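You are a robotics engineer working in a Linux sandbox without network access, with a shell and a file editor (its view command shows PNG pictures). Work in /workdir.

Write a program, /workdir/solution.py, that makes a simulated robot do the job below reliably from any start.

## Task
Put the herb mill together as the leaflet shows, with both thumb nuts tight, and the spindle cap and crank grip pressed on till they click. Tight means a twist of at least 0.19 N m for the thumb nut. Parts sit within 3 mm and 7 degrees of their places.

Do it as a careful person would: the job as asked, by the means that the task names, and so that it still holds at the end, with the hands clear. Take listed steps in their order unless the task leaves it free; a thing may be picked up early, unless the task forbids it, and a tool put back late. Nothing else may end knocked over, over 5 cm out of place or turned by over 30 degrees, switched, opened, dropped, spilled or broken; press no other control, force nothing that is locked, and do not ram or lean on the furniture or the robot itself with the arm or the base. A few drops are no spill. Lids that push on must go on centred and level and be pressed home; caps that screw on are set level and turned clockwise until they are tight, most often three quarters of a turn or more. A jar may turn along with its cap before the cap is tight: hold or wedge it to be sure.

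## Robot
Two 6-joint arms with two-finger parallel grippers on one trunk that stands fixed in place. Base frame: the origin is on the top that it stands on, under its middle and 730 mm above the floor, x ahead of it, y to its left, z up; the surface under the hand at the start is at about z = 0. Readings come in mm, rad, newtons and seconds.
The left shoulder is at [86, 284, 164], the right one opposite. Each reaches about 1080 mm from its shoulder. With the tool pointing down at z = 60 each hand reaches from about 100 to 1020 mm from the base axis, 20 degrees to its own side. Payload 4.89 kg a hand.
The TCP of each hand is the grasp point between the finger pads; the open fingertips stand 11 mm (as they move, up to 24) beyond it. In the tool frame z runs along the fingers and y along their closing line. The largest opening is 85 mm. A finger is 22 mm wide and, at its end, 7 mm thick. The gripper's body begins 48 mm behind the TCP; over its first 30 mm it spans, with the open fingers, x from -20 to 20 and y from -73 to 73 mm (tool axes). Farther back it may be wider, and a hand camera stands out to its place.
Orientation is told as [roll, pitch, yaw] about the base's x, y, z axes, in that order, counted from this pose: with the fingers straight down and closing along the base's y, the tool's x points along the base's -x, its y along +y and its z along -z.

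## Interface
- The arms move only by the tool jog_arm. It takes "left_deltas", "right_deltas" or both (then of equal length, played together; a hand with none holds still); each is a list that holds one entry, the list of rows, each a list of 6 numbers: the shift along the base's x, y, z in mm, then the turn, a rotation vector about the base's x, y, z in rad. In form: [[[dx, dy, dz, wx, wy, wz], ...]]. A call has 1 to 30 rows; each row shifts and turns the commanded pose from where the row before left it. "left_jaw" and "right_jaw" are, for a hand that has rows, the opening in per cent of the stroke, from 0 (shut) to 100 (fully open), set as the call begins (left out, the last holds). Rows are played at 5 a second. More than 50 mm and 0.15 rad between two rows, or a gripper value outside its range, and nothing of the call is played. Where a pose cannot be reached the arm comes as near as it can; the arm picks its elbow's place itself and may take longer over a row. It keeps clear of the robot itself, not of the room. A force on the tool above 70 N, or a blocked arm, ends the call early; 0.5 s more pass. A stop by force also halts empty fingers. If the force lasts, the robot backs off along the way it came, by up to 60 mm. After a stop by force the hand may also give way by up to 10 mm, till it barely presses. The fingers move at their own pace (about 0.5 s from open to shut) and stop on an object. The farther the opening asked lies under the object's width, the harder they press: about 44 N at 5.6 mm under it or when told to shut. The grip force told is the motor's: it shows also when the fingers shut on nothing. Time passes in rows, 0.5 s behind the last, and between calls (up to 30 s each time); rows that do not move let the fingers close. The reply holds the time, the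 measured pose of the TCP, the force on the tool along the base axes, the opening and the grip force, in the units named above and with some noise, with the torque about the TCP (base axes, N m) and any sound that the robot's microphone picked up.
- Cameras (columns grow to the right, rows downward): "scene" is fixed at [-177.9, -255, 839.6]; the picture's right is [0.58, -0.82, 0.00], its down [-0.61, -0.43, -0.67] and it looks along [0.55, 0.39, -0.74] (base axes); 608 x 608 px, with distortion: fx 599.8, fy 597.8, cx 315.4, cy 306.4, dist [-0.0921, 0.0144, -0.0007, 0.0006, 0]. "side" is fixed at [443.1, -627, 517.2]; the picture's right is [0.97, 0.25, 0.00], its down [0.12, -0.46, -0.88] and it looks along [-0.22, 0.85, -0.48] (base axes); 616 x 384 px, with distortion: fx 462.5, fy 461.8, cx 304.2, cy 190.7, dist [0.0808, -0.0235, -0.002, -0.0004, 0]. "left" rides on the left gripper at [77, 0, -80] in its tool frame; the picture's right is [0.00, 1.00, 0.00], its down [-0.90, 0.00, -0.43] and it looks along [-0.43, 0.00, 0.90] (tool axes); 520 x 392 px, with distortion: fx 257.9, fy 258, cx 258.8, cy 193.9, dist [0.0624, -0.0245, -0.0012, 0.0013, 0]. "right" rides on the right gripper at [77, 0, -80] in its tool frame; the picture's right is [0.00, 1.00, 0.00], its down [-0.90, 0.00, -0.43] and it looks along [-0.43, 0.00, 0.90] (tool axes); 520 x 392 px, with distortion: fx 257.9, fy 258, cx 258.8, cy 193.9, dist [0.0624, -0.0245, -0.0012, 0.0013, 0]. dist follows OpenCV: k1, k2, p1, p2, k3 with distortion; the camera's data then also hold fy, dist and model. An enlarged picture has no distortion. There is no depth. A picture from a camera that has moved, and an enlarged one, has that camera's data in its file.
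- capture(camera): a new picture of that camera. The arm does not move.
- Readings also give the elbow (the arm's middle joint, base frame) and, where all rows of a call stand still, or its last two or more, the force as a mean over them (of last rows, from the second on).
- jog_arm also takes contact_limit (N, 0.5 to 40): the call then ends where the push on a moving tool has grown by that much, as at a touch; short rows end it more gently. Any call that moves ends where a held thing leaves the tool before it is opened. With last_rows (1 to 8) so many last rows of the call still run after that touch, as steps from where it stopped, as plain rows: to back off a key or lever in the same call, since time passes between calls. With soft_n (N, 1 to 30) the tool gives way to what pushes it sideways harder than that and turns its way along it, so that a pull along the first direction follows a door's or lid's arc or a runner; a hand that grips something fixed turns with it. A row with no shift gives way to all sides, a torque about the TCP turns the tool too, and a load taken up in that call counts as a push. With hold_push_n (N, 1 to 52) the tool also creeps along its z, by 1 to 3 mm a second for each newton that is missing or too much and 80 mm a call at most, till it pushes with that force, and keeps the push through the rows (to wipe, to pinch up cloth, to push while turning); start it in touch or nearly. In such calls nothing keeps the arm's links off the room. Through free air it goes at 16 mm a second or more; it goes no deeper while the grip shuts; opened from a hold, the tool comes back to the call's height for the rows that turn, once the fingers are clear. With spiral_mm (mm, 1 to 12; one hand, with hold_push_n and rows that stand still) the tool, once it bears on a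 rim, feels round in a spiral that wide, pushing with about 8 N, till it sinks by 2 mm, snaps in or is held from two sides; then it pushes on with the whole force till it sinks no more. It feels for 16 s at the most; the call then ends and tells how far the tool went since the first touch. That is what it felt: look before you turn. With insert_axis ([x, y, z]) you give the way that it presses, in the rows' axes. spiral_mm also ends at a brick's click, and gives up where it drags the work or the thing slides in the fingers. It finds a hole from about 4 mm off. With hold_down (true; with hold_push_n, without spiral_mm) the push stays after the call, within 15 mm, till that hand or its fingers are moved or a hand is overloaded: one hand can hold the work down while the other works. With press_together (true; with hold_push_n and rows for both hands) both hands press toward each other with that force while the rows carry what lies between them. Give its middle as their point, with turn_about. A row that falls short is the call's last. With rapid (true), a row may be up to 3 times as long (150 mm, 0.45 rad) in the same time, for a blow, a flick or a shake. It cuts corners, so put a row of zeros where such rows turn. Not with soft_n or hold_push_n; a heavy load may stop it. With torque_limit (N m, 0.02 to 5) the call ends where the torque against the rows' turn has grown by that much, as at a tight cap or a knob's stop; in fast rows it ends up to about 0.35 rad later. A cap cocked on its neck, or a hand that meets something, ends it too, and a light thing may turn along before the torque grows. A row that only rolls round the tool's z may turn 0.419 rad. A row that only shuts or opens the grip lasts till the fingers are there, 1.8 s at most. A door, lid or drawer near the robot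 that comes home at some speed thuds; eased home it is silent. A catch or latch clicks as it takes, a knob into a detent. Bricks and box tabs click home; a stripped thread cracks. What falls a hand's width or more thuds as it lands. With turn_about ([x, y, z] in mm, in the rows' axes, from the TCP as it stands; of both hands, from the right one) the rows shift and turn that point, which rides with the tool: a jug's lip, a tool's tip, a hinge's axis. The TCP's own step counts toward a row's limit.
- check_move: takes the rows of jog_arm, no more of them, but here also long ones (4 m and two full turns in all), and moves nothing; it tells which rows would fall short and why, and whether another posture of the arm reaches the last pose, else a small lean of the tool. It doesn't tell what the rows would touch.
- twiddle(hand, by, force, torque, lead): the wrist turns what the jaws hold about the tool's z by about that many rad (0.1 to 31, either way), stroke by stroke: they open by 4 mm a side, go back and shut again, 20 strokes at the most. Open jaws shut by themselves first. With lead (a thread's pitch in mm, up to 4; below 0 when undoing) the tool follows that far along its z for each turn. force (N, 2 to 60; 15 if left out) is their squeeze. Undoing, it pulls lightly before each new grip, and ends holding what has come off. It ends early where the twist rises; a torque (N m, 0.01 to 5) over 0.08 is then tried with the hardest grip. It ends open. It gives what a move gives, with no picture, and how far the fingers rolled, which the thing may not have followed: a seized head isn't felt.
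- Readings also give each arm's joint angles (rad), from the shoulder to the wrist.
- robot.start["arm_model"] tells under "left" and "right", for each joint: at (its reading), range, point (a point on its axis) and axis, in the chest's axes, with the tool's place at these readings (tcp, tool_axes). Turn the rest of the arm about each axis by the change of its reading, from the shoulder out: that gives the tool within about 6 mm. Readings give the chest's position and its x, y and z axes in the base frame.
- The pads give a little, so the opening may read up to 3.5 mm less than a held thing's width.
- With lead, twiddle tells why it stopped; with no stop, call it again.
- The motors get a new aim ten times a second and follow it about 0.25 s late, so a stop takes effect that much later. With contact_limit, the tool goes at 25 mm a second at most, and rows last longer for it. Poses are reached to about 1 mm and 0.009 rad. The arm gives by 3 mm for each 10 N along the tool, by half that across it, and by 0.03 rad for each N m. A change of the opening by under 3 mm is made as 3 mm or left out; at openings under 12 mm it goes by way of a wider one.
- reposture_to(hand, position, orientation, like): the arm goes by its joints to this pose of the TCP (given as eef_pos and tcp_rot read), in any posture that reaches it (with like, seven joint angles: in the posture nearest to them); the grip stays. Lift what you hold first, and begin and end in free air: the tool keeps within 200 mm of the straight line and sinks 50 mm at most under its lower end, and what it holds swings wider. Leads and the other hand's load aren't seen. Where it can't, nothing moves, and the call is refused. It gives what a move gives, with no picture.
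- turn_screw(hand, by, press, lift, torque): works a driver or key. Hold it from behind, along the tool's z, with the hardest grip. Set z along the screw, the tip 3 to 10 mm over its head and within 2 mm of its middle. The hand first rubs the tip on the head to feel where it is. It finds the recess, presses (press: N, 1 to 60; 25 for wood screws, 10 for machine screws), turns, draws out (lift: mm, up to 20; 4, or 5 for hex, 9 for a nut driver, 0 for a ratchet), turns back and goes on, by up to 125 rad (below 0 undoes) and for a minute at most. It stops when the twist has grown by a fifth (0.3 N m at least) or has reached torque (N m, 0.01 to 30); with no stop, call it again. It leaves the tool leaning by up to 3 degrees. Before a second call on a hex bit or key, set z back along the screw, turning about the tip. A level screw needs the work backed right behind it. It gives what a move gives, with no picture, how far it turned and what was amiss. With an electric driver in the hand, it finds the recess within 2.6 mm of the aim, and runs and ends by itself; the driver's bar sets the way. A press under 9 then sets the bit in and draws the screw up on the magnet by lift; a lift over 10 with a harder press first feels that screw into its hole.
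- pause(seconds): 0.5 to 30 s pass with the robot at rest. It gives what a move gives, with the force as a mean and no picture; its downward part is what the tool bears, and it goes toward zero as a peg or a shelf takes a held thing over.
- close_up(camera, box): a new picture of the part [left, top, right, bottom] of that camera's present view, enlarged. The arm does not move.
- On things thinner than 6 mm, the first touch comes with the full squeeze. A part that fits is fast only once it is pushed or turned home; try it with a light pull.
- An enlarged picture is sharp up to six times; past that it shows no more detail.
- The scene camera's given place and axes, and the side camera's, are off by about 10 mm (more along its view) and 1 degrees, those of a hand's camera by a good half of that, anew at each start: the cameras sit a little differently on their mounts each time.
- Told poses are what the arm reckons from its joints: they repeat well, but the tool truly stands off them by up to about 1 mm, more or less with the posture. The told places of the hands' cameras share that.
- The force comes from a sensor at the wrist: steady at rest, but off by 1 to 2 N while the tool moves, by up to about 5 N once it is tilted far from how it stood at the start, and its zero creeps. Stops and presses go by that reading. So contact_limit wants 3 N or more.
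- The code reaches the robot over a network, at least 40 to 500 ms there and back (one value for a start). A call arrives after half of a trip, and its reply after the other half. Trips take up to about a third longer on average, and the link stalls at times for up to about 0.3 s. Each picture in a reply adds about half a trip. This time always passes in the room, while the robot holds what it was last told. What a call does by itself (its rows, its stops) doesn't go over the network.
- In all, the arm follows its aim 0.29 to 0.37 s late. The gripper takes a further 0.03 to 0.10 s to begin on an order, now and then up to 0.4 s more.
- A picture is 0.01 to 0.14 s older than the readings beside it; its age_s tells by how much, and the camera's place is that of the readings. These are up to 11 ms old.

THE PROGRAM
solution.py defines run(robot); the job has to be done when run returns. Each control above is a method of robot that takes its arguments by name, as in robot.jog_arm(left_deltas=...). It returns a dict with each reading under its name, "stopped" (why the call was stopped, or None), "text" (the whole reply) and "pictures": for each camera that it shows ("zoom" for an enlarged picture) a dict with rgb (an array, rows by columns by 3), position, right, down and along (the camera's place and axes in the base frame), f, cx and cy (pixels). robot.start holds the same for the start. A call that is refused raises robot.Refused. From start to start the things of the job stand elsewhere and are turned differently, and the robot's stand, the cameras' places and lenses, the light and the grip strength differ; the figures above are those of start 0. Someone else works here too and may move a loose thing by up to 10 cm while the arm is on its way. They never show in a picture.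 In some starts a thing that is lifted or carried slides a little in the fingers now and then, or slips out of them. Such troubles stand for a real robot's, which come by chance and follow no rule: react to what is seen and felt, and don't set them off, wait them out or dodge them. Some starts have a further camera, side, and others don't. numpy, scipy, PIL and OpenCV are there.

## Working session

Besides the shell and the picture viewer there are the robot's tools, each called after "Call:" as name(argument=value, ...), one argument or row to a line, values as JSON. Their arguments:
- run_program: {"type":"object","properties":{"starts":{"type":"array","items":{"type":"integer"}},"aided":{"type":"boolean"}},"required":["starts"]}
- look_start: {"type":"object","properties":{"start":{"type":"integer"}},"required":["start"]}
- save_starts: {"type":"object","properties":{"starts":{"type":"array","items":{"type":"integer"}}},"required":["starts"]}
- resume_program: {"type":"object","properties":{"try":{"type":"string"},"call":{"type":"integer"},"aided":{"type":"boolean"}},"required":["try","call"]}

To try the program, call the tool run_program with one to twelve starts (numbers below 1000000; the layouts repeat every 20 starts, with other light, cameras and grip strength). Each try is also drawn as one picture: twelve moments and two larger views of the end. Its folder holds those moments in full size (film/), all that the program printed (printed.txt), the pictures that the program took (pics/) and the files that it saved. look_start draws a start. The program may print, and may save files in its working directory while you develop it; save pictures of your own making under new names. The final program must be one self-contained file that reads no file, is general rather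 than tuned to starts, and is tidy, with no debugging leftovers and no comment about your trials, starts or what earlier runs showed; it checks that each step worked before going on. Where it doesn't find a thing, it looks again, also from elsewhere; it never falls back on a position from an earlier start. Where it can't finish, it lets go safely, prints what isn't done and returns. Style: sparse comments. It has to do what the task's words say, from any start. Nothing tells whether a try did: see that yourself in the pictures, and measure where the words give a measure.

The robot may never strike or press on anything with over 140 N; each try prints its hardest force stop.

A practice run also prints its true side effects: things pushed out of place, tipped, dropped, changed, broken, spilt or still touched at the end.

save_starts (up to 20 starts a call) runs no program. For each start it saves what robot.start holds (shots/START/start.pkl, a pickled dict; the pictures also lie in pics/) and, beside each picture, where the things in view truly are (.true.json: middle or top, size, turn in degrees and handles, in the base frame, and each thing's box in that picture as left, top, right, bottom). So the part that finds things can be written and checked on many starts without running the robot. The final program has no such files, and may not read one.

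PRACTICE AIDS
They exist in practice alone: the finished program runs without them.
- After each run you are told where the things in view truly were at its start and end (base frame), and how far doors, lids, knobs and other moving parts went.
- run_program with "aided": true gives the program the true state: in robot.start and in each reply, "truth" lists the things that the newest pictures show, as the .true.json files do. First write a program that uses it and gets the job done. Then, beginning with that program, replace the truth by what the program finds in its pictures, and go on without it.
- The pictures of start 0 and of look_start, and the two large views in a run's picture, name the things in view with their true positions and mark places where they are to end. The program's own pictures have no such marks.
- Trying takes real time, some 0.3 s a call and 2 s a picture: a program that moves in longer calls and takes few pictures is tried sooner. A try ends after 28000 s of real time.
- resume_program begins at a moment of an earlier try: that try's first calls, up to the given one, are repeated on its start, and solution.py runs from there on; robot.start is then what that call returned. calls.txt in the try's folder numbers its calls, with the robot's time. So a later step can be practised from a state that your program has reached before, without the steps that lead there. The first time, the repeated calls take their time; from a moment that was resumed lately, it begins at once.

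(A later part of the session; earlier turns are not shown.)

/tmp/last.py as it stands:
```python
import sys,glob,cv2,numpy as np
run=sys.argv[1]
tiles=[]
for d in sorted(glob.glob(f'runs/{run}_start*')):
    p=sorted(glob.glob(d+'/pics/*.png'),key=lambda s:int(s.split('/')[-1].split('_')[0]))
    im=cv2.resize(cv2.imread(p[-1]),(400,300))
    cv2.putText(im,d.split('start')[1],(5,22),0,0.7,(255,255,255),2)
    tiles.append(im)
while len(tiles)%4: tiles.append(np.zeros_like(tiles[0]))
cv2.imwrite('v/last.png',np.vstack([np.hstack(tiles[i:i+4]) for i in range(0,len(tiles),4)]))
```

Call:
run_program(
  starts=[190,191,192,193,194,195,196,197,198,199],
)

```text
start 190: the program ran to its end; ended at 1208 s after 611 calls; force stops 0; side effects: none; picture: runs/056_start190/film.png
truly, at the start (base frame, mm): mill housing middle [362.0, 98.0, 52.0], turned 82.0 degrees; catch drawer middle [436.0, 427.0, 19.0], turned -107.0 degrees; spindle middle [403.0, 243.0, 59.0], turned -68.0 degrees; burr spring middle [252.0, 142.0, 6.0], turned -131.0 degrees; cone burr middle [190.0, 286.0, 10.0], turned -23.0 degrees; ring burr middle [371.0, 332.0, 15.0], turned -55.0 degrees; hopper middle [418.0, -115.0, 21.0], turned 91.0 degrees; crank middle [298.0, -144.0, 10.0], turned 91.0 degrees; thumb nut middle [208.0, 203.0, 11.0], turned -121.0 degrees; thumb nut middle [237.0, -177.0, 11.0], turned -121.0 degrees; spindle cap middle [506.0, -200.0, 8.0], turned -157.0 degrees; crank grip middle [195.0, -4.0, 16.0], turned 139.0 degrees; leaflet middle [630.0, 46.0, 133.0], turned -89.0 degrees; spindle stand middle [403.0, 243.0, 15.0], turned -68.0 degrees; cornflower tea packet middle [460.0, -272.0, 10.0], turned -90.0 degrees; leaflet middle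 [680.0, -540.0, 148.0], turned -90.0 degrees
truly, at the end (base frame, mm): mill housing middle [361.0, 99.0, 52.0], turned 82.0 degrees; catch drawer middle [366.0, 97.0, 29.0], turned 82.0 degrees; spindle middle [348.0, 101.0, 103.0], turned -98.0 degrees; burr spring middle [348.0, 100.0, 72.0], turned -120.0 degrees; cone burr middle [348.0, 100.0, 88.0], turned -61.0 degrees; ring burr middle [348.0, 100.0, 75.0], turned -47.0 degrees; hopper middle [348.0, 100.0, 111.0], turned 82.0 degrees; crank middle [353.0, 135.0, 144.0], turned 82.0 degrees; thumb nut middle [357.0, 162.0, 105.0], turned -108.0 degrees; thumb nut middle [340.0, 39.0, 105.0], turned -152.0 degrees; spindle cap middle [348.0, 101.0, 156.0], turned -150.0 degrees; crank grip middle [358.0, 171.0, 153.0], turned 142.0 degrees; cream mailer left back ear middle [411.0, -425.0, 2.0], turned to 0.0 degrees (shut 90.0, open 0.0); cream mailer back wall middle [412.0, -540.0, 2.0], turned to -0.0 degrees (shut 90.0, open 0.0); cream mailer middle [327.0, -540.0, 2.0], turned -90.0 degrees; cream mailer left outer wall middle [327.0, -418.0, 2.0], turned to -0.0 degrees (shut 90.0, open 0.0)
truly, parts that move: cream mailer left back ear turns from 90 (shut) to 0 (open) degrees: 0 at the start, 0 to 0 on the way, 0 at the end; cream mailer back wall turns from 90 (shut) to 0 (open) degrees: -0 at the start, -0 to -0 on the way, -0 at the end; cream mailer left outer wall turns from 90 (shut) to 0 (open) degrees: -0 at the start, -0 to -0 on the way, -0 at the end; cream mailer left lid wing turns from 90 (shut) to 0 (open) degrees: 0 at the start, 0 to 0 on the way, 0 at the end; cream mailer left inner wall turns from 90 (shut) to 0 (open) degrees: 0 at the start, 0 to 0 on the way, 0 at the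 end; cream mailer left wall top turns from 90 (shut) to 0 (open) degrees: 0 at the start, 0 to 0 on the way, 0 at the end
The nut took a twist of 0.37 N m.
The nut took a twist of 0.34 N m.
The herb mill is together.

start 191: the program ran to its end; ended at 1189 s after 676 calls; force stops 0; side effects: none; picture: runs/056_start191/film.png
truly, at the start (base frame, mm): mill housing middle [350.0, 109.0, 52.0], turned -16.0 degrees; catch drawer middle [193.0, 387.0, 19.0], turned -92.0 degrees; spindle middle [411.0, 244.0, 59.0], turned -80.0 degrees; burr spring middle [155.0, 222.0, 6.0], turned -103.0 degrees; cone burr middle [228.0, -48.0, 10.0], turned 125.0 degrees; ring burr middle [371.0, 401.0, 15.0], turned -153.0 degrees; hopper middle [373.0, -174.0, 21.0], turned 22.0 degrees; crank middle [179.0, 70.0, 10.0], turned -174.0 degrees; thumb nut middle [389.0, -35.0, 11.0], turned 150.0 degrees; thumb nut middle [475.0, -44.0, 11.0], turned 87.0 degrees; spindle cap middle [337.0, -22.0, 8.0], turned 115.0 degrees; crank grip middle [94.0, -53.0, 16.0], turned 128.0 degrees; leaflet middle [681.0, -540.0, 148.0], turned -90.0 degrees; leaflet middle [610.0, 98.0, 133.0], turned -89.0 degrees; cornflower tea packet middle [460.0, -272.0, 10.0], turned -90.0 degrees; spindle stand middle [411.0, 244.0, 15.0], turned -80.0 degrees
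truly, at the end (base frame, mm): mill housing middle [350.0, 109.0, 52.0], turned -17.0 degrees; catch drawer middle [348.0, 104.0, 29.0], turned -17.0 degrees; spindle middle [354.0, 121.0, 103.0], turned -106.0 degrees; cone burr middle [353.0, 121.0, 88.0], turned 110.0 degrees; ring burr middle [353.0, 121.0, 75.0], turned -156.0 degrees; hopper middle [354.0, 121.0, 111.0], turned -17.0 degrees; crank middle [387.0, 112.0, 144.0], turned -16.0 degrees; thumb nut middle [413.0, 103.0, 105.0], turned 156.0 degrees; thumb nut middle [294.0, 139.0, 105.0], turned 65.0 degrees; spindle cap middle [355.0, 121.0, 156.0], turned 108.0 degrees; cream mailer left back ear middle [411.0, -425.0, 2.0], turned to 0.0 degrees (shut 90.0, open 0.0); cream mailer back wall middle [413.0, -540.0, 2.0], turned to -0.0 degrees (shut 90.0, open 0.0); cream mailer middle [327.0, -540.0, 2.0], turned -90.0 degrees; cream mailer left outer wall middle [327.0, -417.0, 2.0], turned to -0.0 degrees (shut 90.0, open 0.0); cream mailer left wall top middle [327.0, -385.0, 2.0], turned to 0.0 degrees (shut 90.0, open 0.0); cream mailer left lid wing middle [497.0, -437.0, 2.0], turned to 0.0 degrees (shut 90.0, open 0.0)
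truly, parts that move: cream mailer left back ear turns from 90 (shut) to 0 (open) degrees: 0 at the start, 0 to 0 on the way, 0 at the end; cream mailer back wall turns from 90 (shut) to 0 (open) degrees: -0 at the start, -0 to -0 on the way, -0 at the end; cream mailer left outer wall turns from 90 (shut) to 0 (open) degrees: -0 at the start, -0 to -0 on the way, -0 at the end; cream mailer left inner wall turns from 90 (shut) to 0 (open) degrees: 0 at the start, 0 to 0 on the way, 0 at the end; cream mailer left wall top turns from 90 (shut) to 0 (open) degrees: 0 at the start, 0 to 0 on the way, 0 at the end; cream mailer left lid wing turns from 90 (shut) to 0 (open) degrees: 0 at the start, 0 to 0 on the way, 0 at the end
Trying again: the drawer has shifted in the fingers
The nut took a twist of 0.33 N m.
The nut took a twist of 0.32 N m.
The herb mill is together.

start 192: the program ran to its end; ended at 1092 s after 684 calls; force stops 0; side effects: none; picture: runs/056_start192/film.png
truly, at the start (base frame, mm): mill housing middle [333.0, 85.0, 52.0], turned -74.0 degrees; catch drawer middle [189.0, 320.0, 19.0], turned -158.0 degrees; spindle middle [473.0, 260.0, 59.0], turned -119.0 degrees; burr spring middle [489.0, 434.0, 6.0], turned 35.0 degrees; cone burr middle [458.0, 144.0, 10.0], turned -89.0 degrees; ring burr middle [117.0, 147.0, 15.0], turned 92.0 degrees; hopper middle [478.0, -31.0, 21.0], turned -97.0 degrees; crank middle [272.0, -122.0, 10.0], turned 162.0 degrees; thumb nut middle [160.0, -149.0, 11.0], turned 114.0 degrees; thumb nut middle [392.0, -177.0, 11.0], turned 53.0 degrees; spindle cap middle [175.0, 47.0, 8.0], turned 19.0 degrees; crank grip middle [199.0, -36.0, 16.0], turned 64.0 degrees; leaflet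 middle [635.0, 79.0, 133.0], turned -90.0 degrees; spindle stand middle [473.0, 260.0, 15.0], turned -119.0 degrees; cornflower tea packet middle [460.0, -272.0, 10.0], turned -90.0 degrees; marigold tea packet middle [360.0, -272.0, 10.0], turned -90.0 degrees
truly, at the end (base frame, mm): mill housing middle [333.0, 86.0, 52.0], turned -75.0 degrees; catch drawer middle [328.0, 84.0, 29.0], turned -75.0 degrees; spindle middle [345.0, 89.0, 103.0], turned -73.0 degrees; burr spring middle [345.0, 89.0, 72.0], turned 58.0 degrees; cone burr middle [345.0, 89.0, 88.0], turned -98.0 degrees; ring burr middle [345.0, 89.0, 75.0], turned 94.0 degrees; hopper middle [344.0, 89.0, 111.0], turned -74.0 degrees; crank middle [354.0, 56.0, 144.0], turned -73.0 degrees; thumb nut middle [328.0, 149.0, 105.0], turned 120.0 degrees; thumb nut middle [361.0, 29.0, 105.0], turned -3.0 degrees; spindle cap middle [345.0, 88.0, 156.0], turned 19.0 degrees; crank grip middle [365.0, 21.0, 153.0], turned 65.0 degrees; cream mailer left back ear middle [411.0, -425.0, 2.0], turned to 0.0 degrees (shut 90.0, open 0.0); cream mailer back wall middle [412.0, -540.0, 2.0], turned to -0.0 degrees (shut 90.0, open 0.0); cream mailer middle [327.0, -540.0, 2.0], turned -90.0 degrees; cream mailer left outer wall middle [327.0, -418.0, 2.0], turned to -0.0 degrees (shut 90.0, open 0.0)
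truly, parts that move: cream mailer left back ear turns from 90 (shut) to 0 (open) degrees: 0 at the start, 0 to 0 on the way, 0 at the end; cream mailer back wall turns from 90 (shut) to 0 (open) degrees: -0 at the start, -0 to -0 on the way, -0 at the end; cream mailer left outer wall turns from 90 (shut) to 0 (open) degrees: -0 at the start, -0 to -0 on the way, -0 at the end; cream mailer left inner wall turns from 90 (shut) to 0 (open) degrees: 0 at the start, 0 to 0 on the way, 0 at the end
Trying again: the drawer is no longer where it was
Trying again: the drawer slipped out of the fingers
The nut took a twist of 0.33 N m.
The nut took a twist of 0.31 N m.
The herb mill is together.

start 193: the program ran to its end; ended at 1193 s after 761 calls; force stops 0; side effects: none; picture: runs/056_start193/film.png
truly, at the start (base frame, mm): mill housing middle [142.0, 128.0, 52.0], turned 167.0 degrees; catch drawer middle [186.0, 268.0, 19.0], turned 94.0 degrees; spindle middle [381.0, 314.0, 59.0], turned -71.0 degrees; burr spring middle [318.0, -26.0, 6.0], turned 132.0 degrees; cone burr middle [285.0, 456.0, 10.0], turned -45.0 degrees; ring burr middle [212.0, 425.0, 15.0], turned 138.0 degrees; hopper middle [478.0, -152.0, 21.0], turned -92.0 degrees; crank middle [407.0, 77.0, 10.0], turned -135.0 degrees; thumb nut middle [385.0, -138.0, 11.0], turned 74.0 degrees; thumb nut middle [404.0, -13.0, 11.0], turned -16.0 degrees; spindle cap middle [233.0, -172.0, 8.0], turned 3.0 degrees; crank grip middle [458.0, -27.0, 16.0], turned -130.0 degrees; cornflower tea packet middle [460.0, -272.0, 10.0], turned -90.0 degrees; leaflet middle [631.0, 109.0, 133.0], turned -90.0 degrees; marigold tea packet middle [360.0, -272.0, 10.0], turned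 -90.0 degrees; spindle stand middle [381.0, 314.0, 15.0], turned -71.0 degrees
truly, at the end (base frame, mm): mill housing middle [262.0, -2.0, 52.0], turned 152.0 degrees; catch drawer middle [265.0, 3.0, 29.0], turned 152.0 degrees; spindle middle [256.0, -13.0, 103.0], turned -28.0 degrees; burr spring middle [256.0, -13.0, 72.0], turned 120.0 degrees; cone burr middle [256.0, -13.0, 88.0], turned -52.0 degrees; ring burr middle [257.0, -13.0, 75.0], turned 141.0 degrees; hopper middle [256.0, -13.0, 111.0], turned -28.0 degrees; crank middle [225.0, 4.0, 144.0], turned 152.0 degrees; thumb nut middle [202.0, 17.0, 105.0], turned 20.0 degrees; thumb nut middle [311.0, -42.0, 105.0], turned -38.0 degrees; spindle cap middle [255.0, -12.0, 156.0], turned 5.0 degrees; crank grip middle [193.0, 21.0, 153.0], turned -127.0 degrees; cream mailer left back ear middle [411.0, -425.0, 2.0], turned to 0.0 degrees (shut 90.0, open 0.0); cream mailer back wall middle [412.0, -540.0, 2.0], turned to -0.0 degrees (shut 90.0, open 0.0); cream mailer middle [327.0, -540.0, 2.0], turned -90.0 degrees; cream mailer left outer wall middle [327.0, -418.0, 2.0], turned to -0.0 degrees (shut 90.0, open 0.0)
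truly, parts that move: cream mailer left back ear turns from 90 (shut) to 0 (open) degrees: 0 at the start, 0 to 0 on the way, 0 at the end; cream mailer back wall turns from 90 (shut) to 0 (open) degrees: -0 at the start, -0 to -0 on the way, -0 at the end; cream mailer left outer wall turns from 90 (shut) to 0 (open) degrees: -0 at the start, -0 to -0 on the way, -0 at the end; cream mailer left inner wall turns from 90 (shut) to 0 (open) degrees: 0 at the start, 0 to 0 on the way, 0 at the end; cream mailer left wall top turns from 90 (shut) to 0 (open) degrees: 0 at the start, 0 to 0 on the way, 0 at the end
Trying again: the housing slipped out of the fingers
Trying again: it is not yet as it should be
The nut took a twist of 0.29 N m.
The nut took a twist of 0.30 N m.
The herb mill is together.

start 194: the program ran to its end; ended at 986 s after 597 calls; force stops 0; side effects: none; picture: runs/056_start194/film.png
truly, at the start (base frame, mm): mill housing middle [374.0, 90.0, 52.0], turned 34.0 degrees; catch drawer middle [523.0, 420.0, 19.0], turned 50.0 degrees; spindle middle [412.0, 307.0, 59.0], turned -74.0 degrees; burr spring middle [229.0, 230.0, 6.0], turned 126.0 degrees; cone burr middle [136.0, 187.0, 10.0], turned -163.0 degrees; ring burr middle [322.0, 345.0, 15.0], turned -21.0 degrees; hopper middle [394.0, -114.0, 21.0], turned 79.0 degrees; crank middle [117.0, -6.0, 10.0], turned 132.0 degrees; thumb nut middle [227.0, -140.0, 11.0], turned -45.0 degrees; thumb nut middle [157.0, -137.0, 11.0], turned 33.0 degrees; spindle cap middle [218.0, 129.0, 8.0], turned -89.0 degrees; crank grip middle [218.0, -71.0, 16.0], turned 158.0 degrees; leaflet middle [680.0, -540.0, 148.0], turned -90.0 degrees; cornflower tea packet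 middle [460.0, -272.0, 10.0], turned -90.0 degrees; spindle stand middle [412.0, 307.0, 15.0], turned -74.0 degrees; leaflet middle [629.0, 100.0, 133.0], turned -90.0 degrees
truly, at the end (base frame, mm): mill housing middle [374.0, 90.0, 52.0], turned 34.0 degrees; catch drawer middle [377.0, 86.0, 29.0], turned 34.0 degrees; spindle middle [367.0, 101.0, 103.0], turned -145.0 degrees; burr spring middle [367.0, 100.0, 72.0], turned 123.0 degrees; cone burr middle [367.0, 101.0, 88.0], turned -170.0 degrees; ring burr middle [367.0, 101.0, 75.0], turned -14.0 degrees; hopper middle [367.0, 101.0, 111.0], turned 34.0 degrees; crank middle [396.0, 121.0, 143.0], turned 35.0 degrees; thumb nut middle [418.0, 135.0, 105.0], turned -44.0 degrees; thumb nut middle [315.0, 66.0, 105.0], turned 31.0 degrees; spindle cap middle [368.0, 102.0, 156.0], turned -84.0 degrees; crank grip middle [426.0, 142.0, 153.0], turned 160.0 degrees; cream mailer left back ear middle [411.0, -425.0, 2.0], turned to 0.0 degrees (shut 90.0, open 0.0); cream mailer back wall middle [412.0, -540.0, 2.0], turned to -0.0 degrees (shut 90.0, open 0.0); cream mailer middle [327.0, -540.0, 2.0], turned -90.0 degrees; cream mailer left outer wall middle [327.0, -418.0, 2.0], turned to -0.0 degrees (shut 90.0, open 0.0)
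truly, parts that move: cream mailer left lid wing turns from 90 (shut) to 0 (open) degrees: 0 at the start, 0 to 0 on the way, 0 at the end; cream mailer lid turns from 90 (shut) to 0 (open) degrees: -0 at the start, -0 to -0 on the way, -0 at the end; cream mailer left inner wall turns from 90 (shut) to 0 (open) degrees: 0 at the start, 0 to 0 on the way, 0 at the end; cream mailer front wall turns from 90 (shut) to 0 (open) degrees: 0 at the start, 0 to 0 on the way, 0 at the end; cream mailer left back ear turns from 90 (shut) to 0 (open) degrees: 0 at the start, 0 to 0 on the way, 0 at the end; cream mailer back wall turns from 90 (shut) to 0 (open) degrees: -0 at the start, -0 to -0 on the way, -0 at the end; cream mailer left outer wall turns from 90 (shut) to 0 (open) degrees: -0 at the start, -0 to -0 on the way, -0 at the end
The nut took a twist of 0.32 N m.
The nut took a twist of 0.33 N m.
The herb mill is together.

start 195: the program ran to its end; ended at 1009 s after 582 calls; force stops 0; side effects: none; picture: runs/056_start195/film.png
truly, at the start (base frame, mm): mill housing middle [389.0, 19.0, 52.0], turned -175.0 degrees; catch drawer middle [334.0, 326.0, 19.0], turned -166.0 degrees; spindle middle [533.0, 251.0, 59.0], turned -75.0 degrees; burr spring middle [361.0, 128.0, 6.0], turned 55.0 degrees; cone burr middle [640.0, 316.0, 10.0], turned 171.0 degrees; ring burr middle [216.0, 267.0, 15.0], turned -130.0 degrees; hopper middle [439.0, -155.0, 21.0], turned -70.0 degrees; crank middle [172.0, -21.0, 10.0], turned 58.0 degrees; thumb nut middle [96.0, -122.0, 11.0], turned 123.0 degrees; thumb nut middle [239.0, -14.0, 11.0], turned -57.0 degrees; spindle cap middle [246.0, 87.0, 8.0], turned 105.0 degrees; crank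 grip middle [178.0, -166.0, 16.0], turned -17.0 degrees; spindle stand middle [533.0, 251.0, 15.0], turned -75.0 degrees; leaflet middle [632.0, -36.0, 133.0], turned -91.0 degrees; cornflower tea packet middle [460.0, -272.0, 10.0], turned -90.0 degrees; marigold tea packet middle [360.0, -272.0, 10.0], turned -90.0 degrees
truly, at the end (base frame, mm): mill housing middle [388.0, 19.0, 52.0], turned -175.0 degrees; catch drawer middle [387.0, 24.0, 29.0], turned -175.0 degrees; spindle middle [389.0, 6.0, 103.0], turned -85.0 degrees; cone burr middle [389.0, 6.0, 88.0], turned 161.0 degrees; ring burr middle [389.0, 6.0, 75.0], turned -126.0 degrees; hopper middle [389.0, 7.0, 111.0], turned 5.0 degrees; crank middle [354.0, 4.0, 144.0], turned -175.0 degrees; thumb nut middle [451.0, 11.0, 105.0], turned 109.0 degrees; thumb nut middle [328.0, 1.0, 105.0], turned -75.0 degrees; spindle cap middle [388.0, 6.0, 156.0], turned 109.0 degrees; crank grip middle [318.0, 1.0, 153.0], turned -10.0 degrees; cream mailer left back ear middle [411.0, -425.0, 2.0], turned to 0.0 degrees (shut 90.0, open 0.0); cream mailer back wall middle [412.0, -540.0, 2.0], turned to -0.0 degrees (shut 90.0, open 0.0); cream mailer middle [327.0, -540.0, 2.0], turned -90.0 degrees; cream mailer left outer wall middle [327.0, -418.0, 2.0], turned to -0.0 degrees (shut 90.0, open 0.0); cream mailer left wall top middle [327.0, -385.0, 2.0], turned to 0.0 degrees (shut 90.0, open 0.0)
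truly, parts that move: cream mailer left back ear turns from 90 (shut) to 0 (open) degrees: 0 at the start, 0 to 0 on the way, 0 at the end; cream mailer back wall turns from 90 (shut) to 0 (open) degrees: -0 at the start, -0 to -0 on the way, -0 at the end; cream mailer left outer wall turns from 90 (shut) to 0 (open) degrees: -0 at the start, -0 to -0 on the way, -0 at the end; cream mailer left inner wall turns from 90 (shut) to 0 (open) degrees: 0 at the start, 0 to 0 on the way, 0 at the end; cream mailer left wall top turns from 90 (shut) to 0 (open) degrees: 0 at the start, 0 to 0 on the way, 0 at the end
The nut took a twist of 0.31 N m.
The nut took a twist of 0.32 N m.
The herb mill is together.

start 196: the program ran to its end; ended at 964 s after 555 calls; force stops 0; side effects: none; picture: runs/056_start196/film.png
truly, at the start (base frame, mm): mill housing middle [386.0, 161.0, 52.0], turned -90.0 degrees; catch drawer middle [236.0, 187.0, 19.0], turned -138.0 degrees; spindle middle [410.0, 289.0, 59.0], turned -77.0 degrees; burr spring middle [178.0, 45.0, 6.0], turned -15.0 degrees; cone burr middle [376.0, 381.0, 10.0], turned -162.0 degrees; ring burr middle [304.0, 379.0, 15.0], turned -53.0 degrees; hopper middle [379.0, 10.0, 21.0], turned -19.0 degrees; crank middle [100.0, 61.0, 10.0], turned 118.0 degrees; thumb nut middle [153.0, -22.0, 11.0], turned -44.0 degrees; thumb nut middle [209.0, -25.0, 11.0], turned 112.0 degrees; spindle cap middle [168.0, -133.0, 8.0], turned 12.0 degrees; crank grip middle [395.0, -117.0, 16.0], turned 121.0 degrees; leaflet middle [625.0, 50.0, 133.0], turned -89.0 degrees; cornflower tea packet middle [460.0, -222.0, 10.0], turned -90.0 degrees; marigold tea packet middle [360.0, -222.0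, 10.0], turned -90.0 degrees; spindle stand middle [410.0, 289.0, 15.0], turned -77.0 degrees
truly, at the end (base frame, mm): mill housing middle [385.0, 161.0, 52.0], turned -90.0 degrees; catch drawer middle [379.0, 160.0, 29.0], turned -90.0 degrees; spindle middle [397.0, 160.0, 103.0], turned -90.0 degrees; cone burr middle [397.0, 160.0, 88.0], turned -169.0 degrees; ring burr middle [397.0, 161.0, 75.0], turned -54.0 degrees; hopper middle [397.0, 161.0, 111.0], turned -90.0 degrees; crank middle [397.0, 126.0, 144.0], turned -90.0 degrees; thumb nut middle [397.0, 223.0, 105.0], turned -62.0 degrees; thumb nut middle [397.0, 99.0, 105.0], turned 105.0 degrees; spindle cap middle [397.0, 160.0, 156.0], turned 12.0 degrees; crank grip middle [397.0, 89.0, 153.0], turned 122.0 degrees; cream mailer back wall middle [412.0, -490.0, 2.0], turned to -0.0 degrees (shut 90.0, open 0.0); cream mailer middle [327.0, -490.0, 2.0], turned -90.0 degrees; cream mailer lid middle [496.0, -490.0, 2.0], turned to -0.0 degrees (shut 90.0, open 0.0); cream mailer left back ear middle [411.0, -375.0, 2.0], turned to 0.0 degrees (shut 90.0, open 0.0); cream mailer right back ear middle [411.0, -605.0, 2.0], turned to 0.0 degrees (shut 90.0, open 0.0)
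truly, parts that move: cream mailer back wall turns from 90 (shut) to 0 (open) degrees: -0 at the start, -0 to -0 on the way, -0 at the end; cream mailer left back ear turns from 90 (shut) to 0 (open) degrees: 0 at the start, 0 to 0 on the way, 0 at the end; cream mailer lid turns from 90 (shut) to 0 (open) degrees: -0 at the start, -0 to -0 on the way, -0 at the end; cream mailer left inner wall turns from 90 (shut) to 0 (open) degrees: 0 at the start, 0 to 0 on the way, 0 at the end; cream mailer left wall top turns from 90 (shut) to 0 (open) degrees: 0 at the start, 0 to 0 on the way, 0 at the end; cream mailer right back ear turns from 90 (shut) to 0 (open) degrees: 0 at the start, 0 to 0 on the way, 0 at the end
The nut took a twist of 0.34 N m.
The nut took a twist of 0.32 N m.
The herb mill is together.

start 197: the program ran to its end; ended at 1099 s after 596 calls; force stops 0; side effects: none; picture: runs/056_start197/film.png
truly, at the start (base frame, mm): mill housing middle [314.0, 170.0, 52.0], turned -92.0 degrees; catch drawer middle [353.0, 513.0, 19.0], turned 84.0 degrees; spindle middle [406.0, 310.0, 59.0], turned -91.0 degrees; burr spring middle [289.0, 365.0, 6.0], turned -23.0 degrees; cone burr middle [84.0, 245.0, 10.0], turned -98.0 degrees; ring burr middle [468.0, 419.0, 15.0], turned 101.0 degrees; hopper middle [367.0, -84.0, 21.0], turned -155.0 degrees; crank middle [134.0, 54.0, 10.0], turned -57.0 degrees; thumb nut middle [212.0, 8.0, 11.0], turned -172.0 degrees; thumb nut middle [196.0, 237.0, 11.0], turned -18.0 degrees; spindle cap middle [260.0, -52.0, 8.0], turned -74.0 degrees; crank grip middle [166.0, -44.0, 16.0], turned -94.0 degrees; leaflet middle [572.0, 154.0, 133.0], turned -89.0 degrees; spindle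 stand middle [406.0, 310.0, 15.0], turned -91.0 degrees; cornflower tea packet middle [410.0, -222.0, 10.0], turned -90.0 degrees
truly, at the end (base frame, mm): mill housing middle [314.0, 170.0, 52.0], turned -92.0 degrees; catch drawer middle [308.0, 171.0, 29.0], turned -92.0 degrees; spindle middle [326.0, 169.0, 103.0], turned -92.0 degrees; burr spring middle [326.0, 170.0, 72.0], turned 15.0 degrees; cone burr middle [326.0, 169.0, 88.0], turned -112.0 degrees; ring burr middle [326.0, 170.0, 75.0], turned 99.0 degrees; hopper middle [326.0, 169.0, 111.0], turned -92.0 degrees; crank middle [325.0, 134.0, 144.0], turned -92.0 degrees; thumb nut middle [324.0, 108.0, 105.0], turned -152.0 degrees; thumb nut middle [329.0, 232.0, 105.0], turned -25.0 degrees; spindle cap middle [326.0, 168.0, 156.0], turned -76.0 degrees; crank grip middle [324.0, 98.0, 153.0], turned -96.0 degrees; cream mailer back wall middle [362.0, -490.0, 2.0], turned to -0.0 degrees (shut 90.0, open 0.0); cream mailer lid middle [446.0, -490.0, 2.0], turned to -0.0 degrees (shut 90.0, open 0.0); leaflet middle [630.0, -490.0, 148.0], turned -90.0 degrees; cream mailer left back ear middle [361.0, -375.0, 2.0], turned to 0.0 degrees (shut 90.0, open 0.0)
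truly, parts that move: cream mailer back wall turns from 90 (shut) to 0 (open) degrees: -0 at the start, -0 to -0 on the way, -0 at the end; cream mailer lid turns from 90 (shut) to 0 (open) degrees: -0 at the start, -0 to -0 on the way, -0 at the end; cream mailer left back ear turns from 90 (shut) to 0 (open) degrees: 0 at the start, 0 to 0 on the way, 0 at the end; cream mailer left inner wall turns from 90 (shut) to 0 (open) degrees: 0 at the start, 0 to 0 on the way, 0 at the end
The nut took a twist of 0.40 N m.
The nut took a twist of 0.34 N m.
The herb mill is together.

start 198: the program ran to its end; ended at 1099 s after 676 calls; force stops 0; side effects: none; picture: runs/056_start198/film.png
truly, at the start (base frame, mm): mill housing middle [191.0, 237.0, 52.0], turned 20.0 degrees; catch drawer middle [280.0, 432.0, 19.0], turned -89.0 degrees; spindle middle [416.0, 350.0, 59.0], turned -74.0 degrees; burr spring middle [452.0, 523.0, 6.0], turned -65.0 degrees; cone burr middle [310.0, 562.0, 10.0], turned 158.0 degrees; ring burr middle [369.0, 226.0, 15.0], turned 108.0 degrees; hopper middle [156.0, 21.0, 21.0], turned -31.0 degrees; crank middle [310.0, 70.0, 10.0], turned -140.0 degrees; thumb nut middle [413.0, 14.0, 11.0], turned -95.0 degrees; thumb nut middle [179.0, 117.0, 11.0], turned -177.0 degrees; spindle cap middle [439.0, 189.0, 8.0], turned 113.0 degrees; crank grip middle [408.0, 62.0, 16.0], turned -34.0 degrees; spindle stand middle [416.0, 350.0, 15.0], turned -74.0 degrees; marigold tea packet middle [360.0, -172.0, 10.0], turned -90.0 degrees; cornflower tea packet middle [460.0, -172.0, 10.0], turned -90.0 degrees; leaflet middle [633.0, 201.0, 133.0], turned -91.0 degrees
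truly, at the end (base frame, mm): mill housing middle [228.0, 203.0, 52.0], turned 31.0 degrees; catch drawer middle [231.0, 199.0, 29.0], turned 31.0 degrees; spindle middle [222.0, 214.0, 103.0], turned -60.0 degrees; burr spring middle [221.0, 214.0, 72.0], turned -21.0 degrees; cone burr middle [222.0, 214.0, 88.0], turned 157.0 degrees; ring burr middle [221.0, 214.0, 75.0], turned 109.0 degrees; hopper middle [221.0, 214.0, 111.0], turned 31.0 degrees; crank middle [252.0, 232.0, 144.0], turned 30.0 degrees; thumb nut middle [168.0, 182.0, 105.0], turned -152.0 degrees; thumb nut middle [274.0, 246.0, 105.0], turned 116.0 degrees; spindle cap middle [222.0, 215.0, 156.0], turned 115.0 degrees; crank grip middle [283.0, 250.0, 153.0], turned -34.0 degrees; cream mailer back wall middle [412.0, -440.0, 2.0], turned to -0.0 degrees (shut 90.0, open 0.0); cream mailer middle [327.0, -440.0, 2.0], turned -90.0 degrees; cream mailer right back ear middle [411.0, -555.0, 2.0], turned to 0.0 degrees (shut 90.0, open 0.0); cream mailer right outer wall middle [327.0, -563.0, 2.0], turned to -0.0 degrees (shut 90.0, open 0.0)
truly, parts that move: cream mailer back wall turns from 90 (shut) to 0 (open) degrees: -0 at the start, -0 to -0 on the way, -0 at the end; cream mailer lid turns from 90 (shut) to 0 (open) degrees: -0 at the start, -0 to -0 on the way, -0 at the end; cream mailer front wall turns from 90 (shut) to 0 (open) degrees: 0 at the start, 0 to 0 on the way, 0 at the end; cream mailer right back ear turns from 90 (shut) to 0 (open) degrees: 0 at the start, 0 to 0 on the way, 0 at the end; cream mailer right outer wall turns from 90 (shut) to 0 (open) degrees: -0 at the start, -0 to -0 on the way, -0 at the end
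Trying again: it is not yet as it should be
The nut took a twist of 0.36 N m.
The nut took a twist of 0.47 N m.
The herb mill is together.

start 199: the program ran to its end; ended at 982 s after 594 calls; force stops 0; side effects: none; picture: runs/056_start199/film.png
truly, at the start (base frame, mm): mill housing middle [241.0, 189.0, 52.0], turned -37.0 degrees; catch drawer middle [303.0, 347.0, 19.0], turned 88.0 degrees; spindle middle [463.0, 376.0, 59.0], turned -98.0 degrees; burr spring middle [237.0, 53.0, 6.0], turned 55.0 degrees; cone burr middle [302.0, 551.0, 10.0], turned -84.0 degrees; ring burr middle [353.0, 450.0, 15.0], turned 34.0 degrees; hopper middle [423.0, 136.0, 21.0], turned -76.0 degrees; crank middle [297.0, -14.0, 10.0], turned 145.0 degrees; thumb nut middle [103.0, 72.0, 11.0], turned -86.0 degrees; thumb nut middle [316.0, -105.0, 11.0], turned 71.0 degrees; spindle cap middle [506.0, 0.0, 8.0], turned -14.0 degrees; crank grip middle [436.0, -37.0, 16.0], turned 70.0 degrees; leaflet middle [634.0, 235.0, 133.0], turned -90.0 degrees; spindle stand middle [463.0, 376.0, 15.0], turned -98.0 degrees; cornflower tea packet middle [460.0, -172.0, 10.0], turned -90.0 degrees; marigold tea packet middle [360.0, -172.0, 10.0], turned -90.0 degrees
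truly, at the end (base frame, mm): mill housing middle [249.0, 169.0, 52.0], turned -42.0 degrees; catch drawer middle [245.0, 165.0, 29.0], turned -42.0 degrees; spindle middle [258.0, 178.0, 103.0], turned -132.0 degrees; burr spring middle [258.0, 179.0, 72.0], turned 66.0 degrees; cone burr middle [257.0, 178.0, 88.0], turned -92.0 degrees; ring burr middle [257.0, 178.0, 75.0], turned 36.0 degrees; hopper middle [257.0, 179.0, 111.0], turned -42.0 degrees; crank middle [283.0, 155.0, 144.0], turned -42.0 degrees; thumb nut middle [212.0, 220.0, 105.0], turned -105.0 degrees; thumb nut middle [303.0, 136.0, 105.0], turned 80.0 degrees; spindle cap middle [258.0, 178.0, 156.0], turned -11.0 degrees; crank grip middle [310.0, 130.0, 154.0], turned 73.0 degrees; cream mailer back wall middle [412.0, -440.0, 2.0], turned to -0.0 degrees (shut 90.0, open 0.0); cream mailer middle [327.0, -440.0, 2.0], turned -90.0 degrees; cream mailer right back ear middle [411.0, -555.0, 2.0], turned to 0.0 degrees (shut 90.0, open 0.0); cream mailer right outer wall middle [327.0, -563.0, 2.0], turned to -0.0 degrees (shut 90.0, open 0.0)
truly, parts that move: cream mailer back wall turns from 90 (shut) to 0 (open) degrees: -0 at the start, -0 to -0 on the way, -0 at the end; cream mailer lid turns from 90 (shut) to 0 (open) degrees: -0 at the start, -0 to -0 on the way, -0 at the end; cream mailer front wall turns from 90 (shut) to 0 (open) degrees: 0 at the start, 0 to 0 on the way, 0 at the end; cream mailer left back ear turns from 90 (shut) to 0 (open) degrees: 0 at the start, 0 to 0 on the way, 0 at the end; cream mailer left inner wall turns from 90 (shut) to 0 (open) degrees: 0 at the start, 0 to 0 on the way, 0 at the end; cream mailer right back ear turns from 90 (shut) to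 0 (open) degrees: 0 at the start, 0 to 0 on the way, 0 at the end; cream mailer right outer wall turns from 90 (shut) to 0 (open) degrees: -0 at the start, -0 to -0 on the way, -0 at the end
The nut took a twist of 0.33 N m.
The nut took a twist of 0.33 N m.
The herb mill is together.
```

View /workdir/runs/056_start191/film.png

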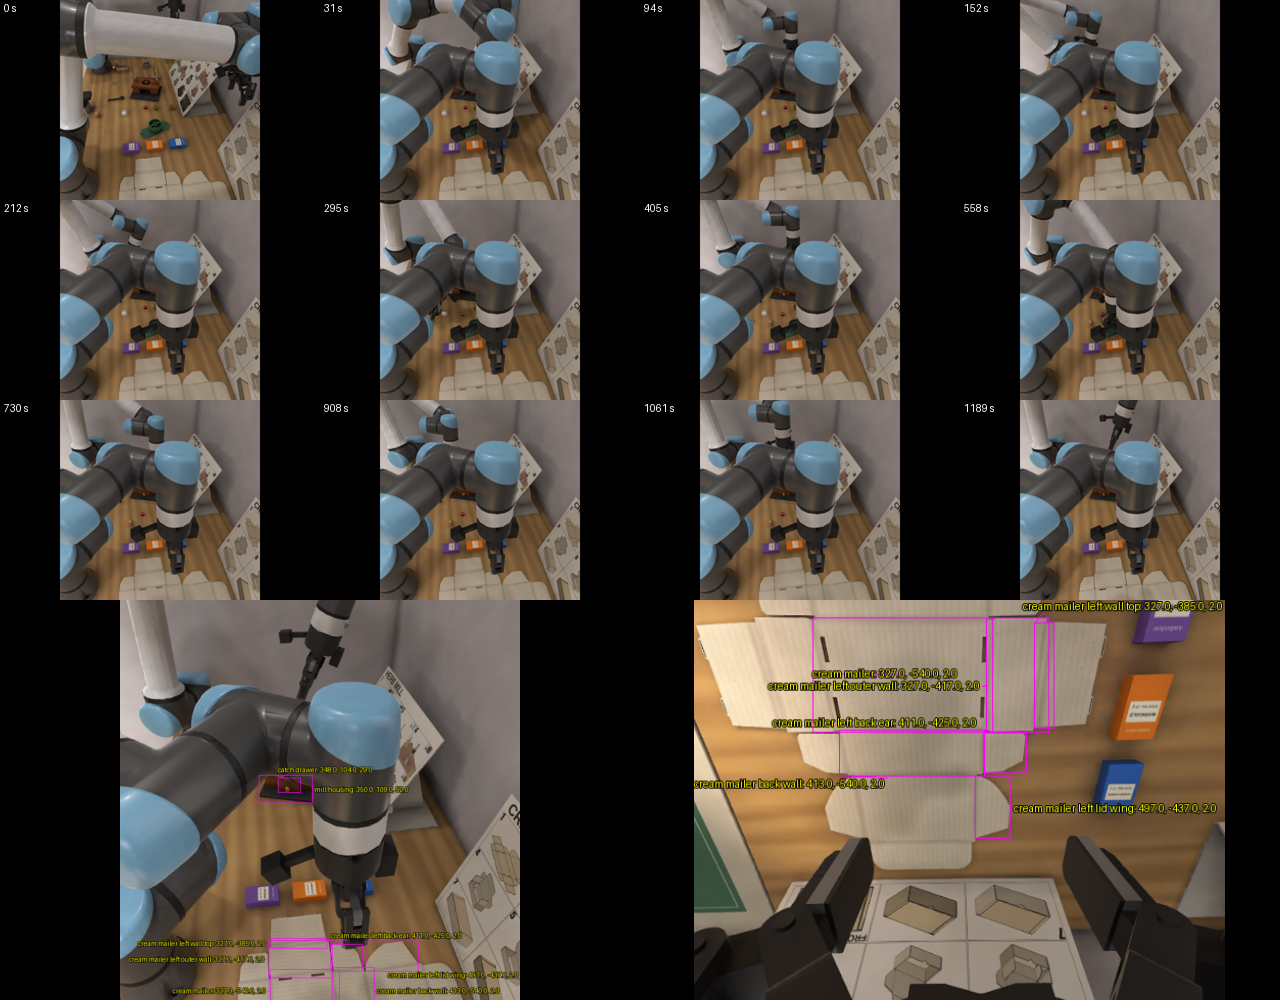

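```bash
cd /workdir && cat > /tmp/last2.py <<'E'
import sys,glob,cv2,numpy as np
d=sys.argv[1]; n=int(sys.argv[2])
p=sorted(glob.glob(d+'/pics/*.png'),key=lambda s:int(s.split('/')[-1].split('_')[0]))[-n:]
tiles=[]
for q in p:
    im=cv2.resize(cv2.imread(q),(400,300)); cv2.putText(im,q.split('/')[-1][:-4],(5,22),0,0.6,(255,255,255),2); tiles.append(im)
while len(tiles)%4: tiles.append(np.zeros_like(tiles[0]))
cv2.imwrite('v/last2.png',np.vstack([np.hstack(tiles[i:i+4]) for i in range(0,len(tiles),4)]))
E
python3 /tmp/last2.py runs/056_start191 8; python3 /tmp/last.py 056
```

```text
(no output)
```

View /workdir/v/last2.png

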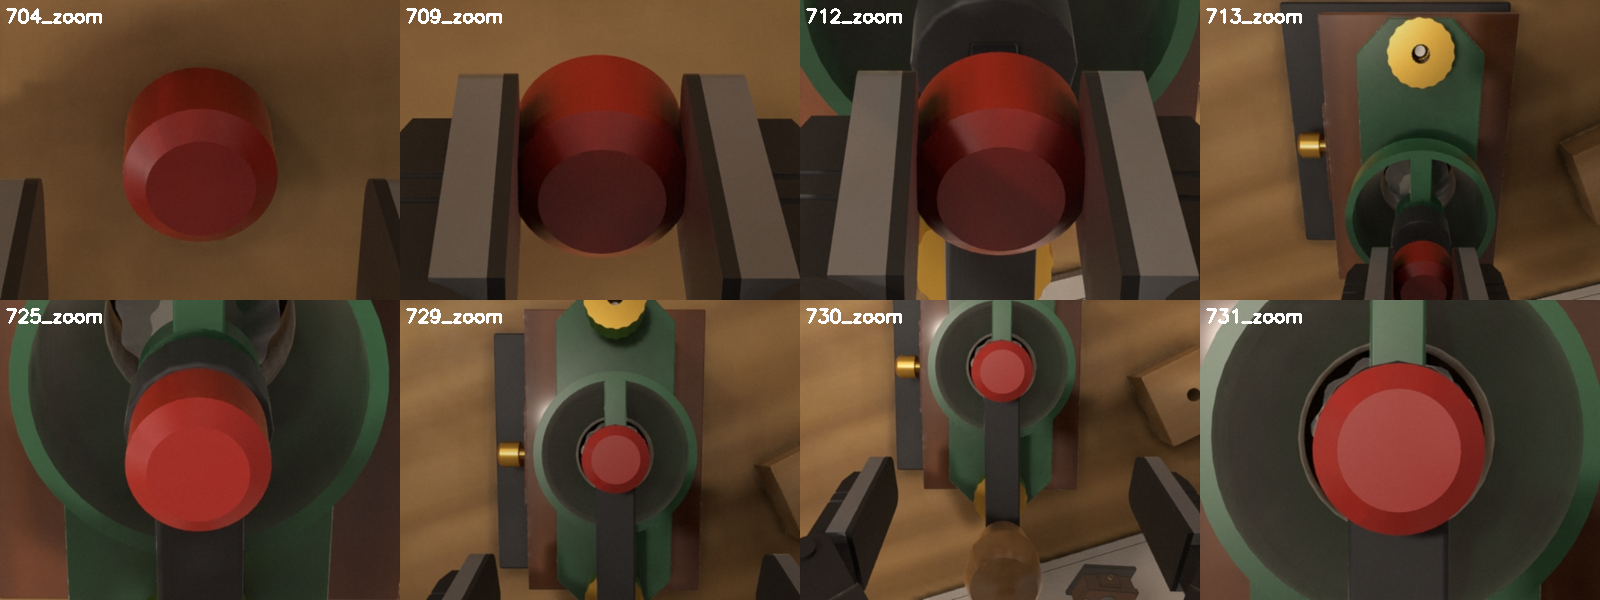

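View /workdir/v/last.png

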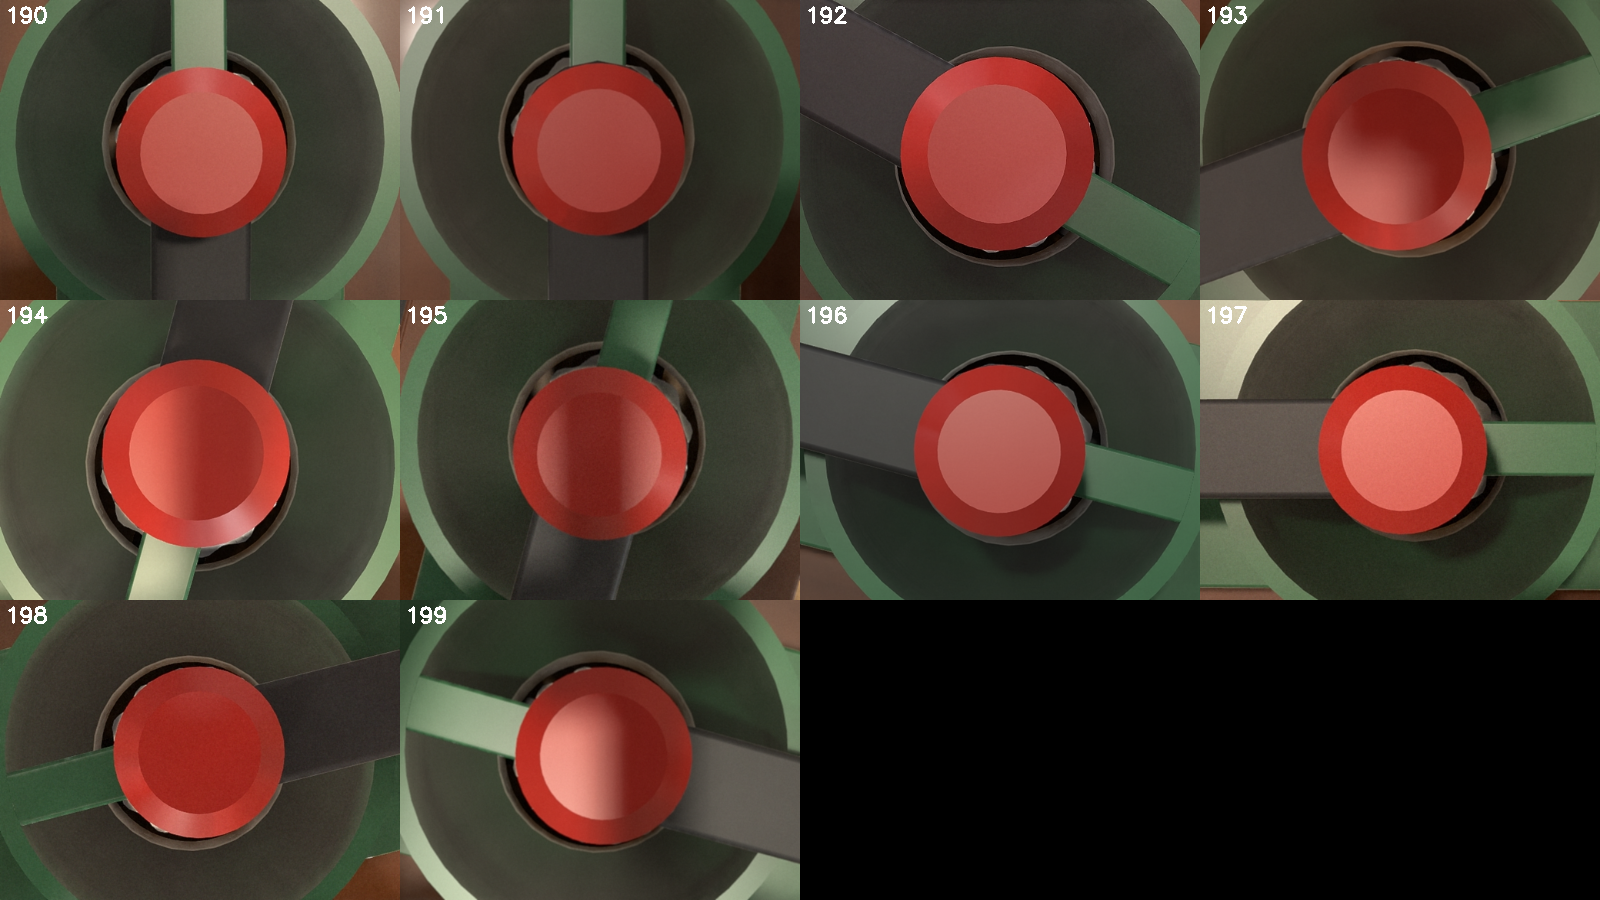

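```bash
cd /workdir && cmp solution.py runs/056_start199/solution.py && cmp solution.py runs/055_start160/solution.py && echo identical; grep -c -i "truth\|pickle" solution.py; cat runs/05[56]_start*/printed.txt | grep -v twist | sort | uniq -c; cat runs/05[56]_start*/printed.txt | grep twist | awk '{print $7}' | sort | sed -n '1p;$p'
```

```text
identical
0
     20 The herb mill is together.
      4 Trying again: it is not yet as it should be
      1 Trying again: the drawer did not go into its opening
      1 Trying again: the drawer has shifted in the fingers
      3 Trying again: the drawer is no longer where it was
      1 Trying again: the drawer slipped out of the fingers
      1 Trying again: the housing slipped out of the fingers
      1 Trying again: the ring is no longer where it was
0.29
0.47
```

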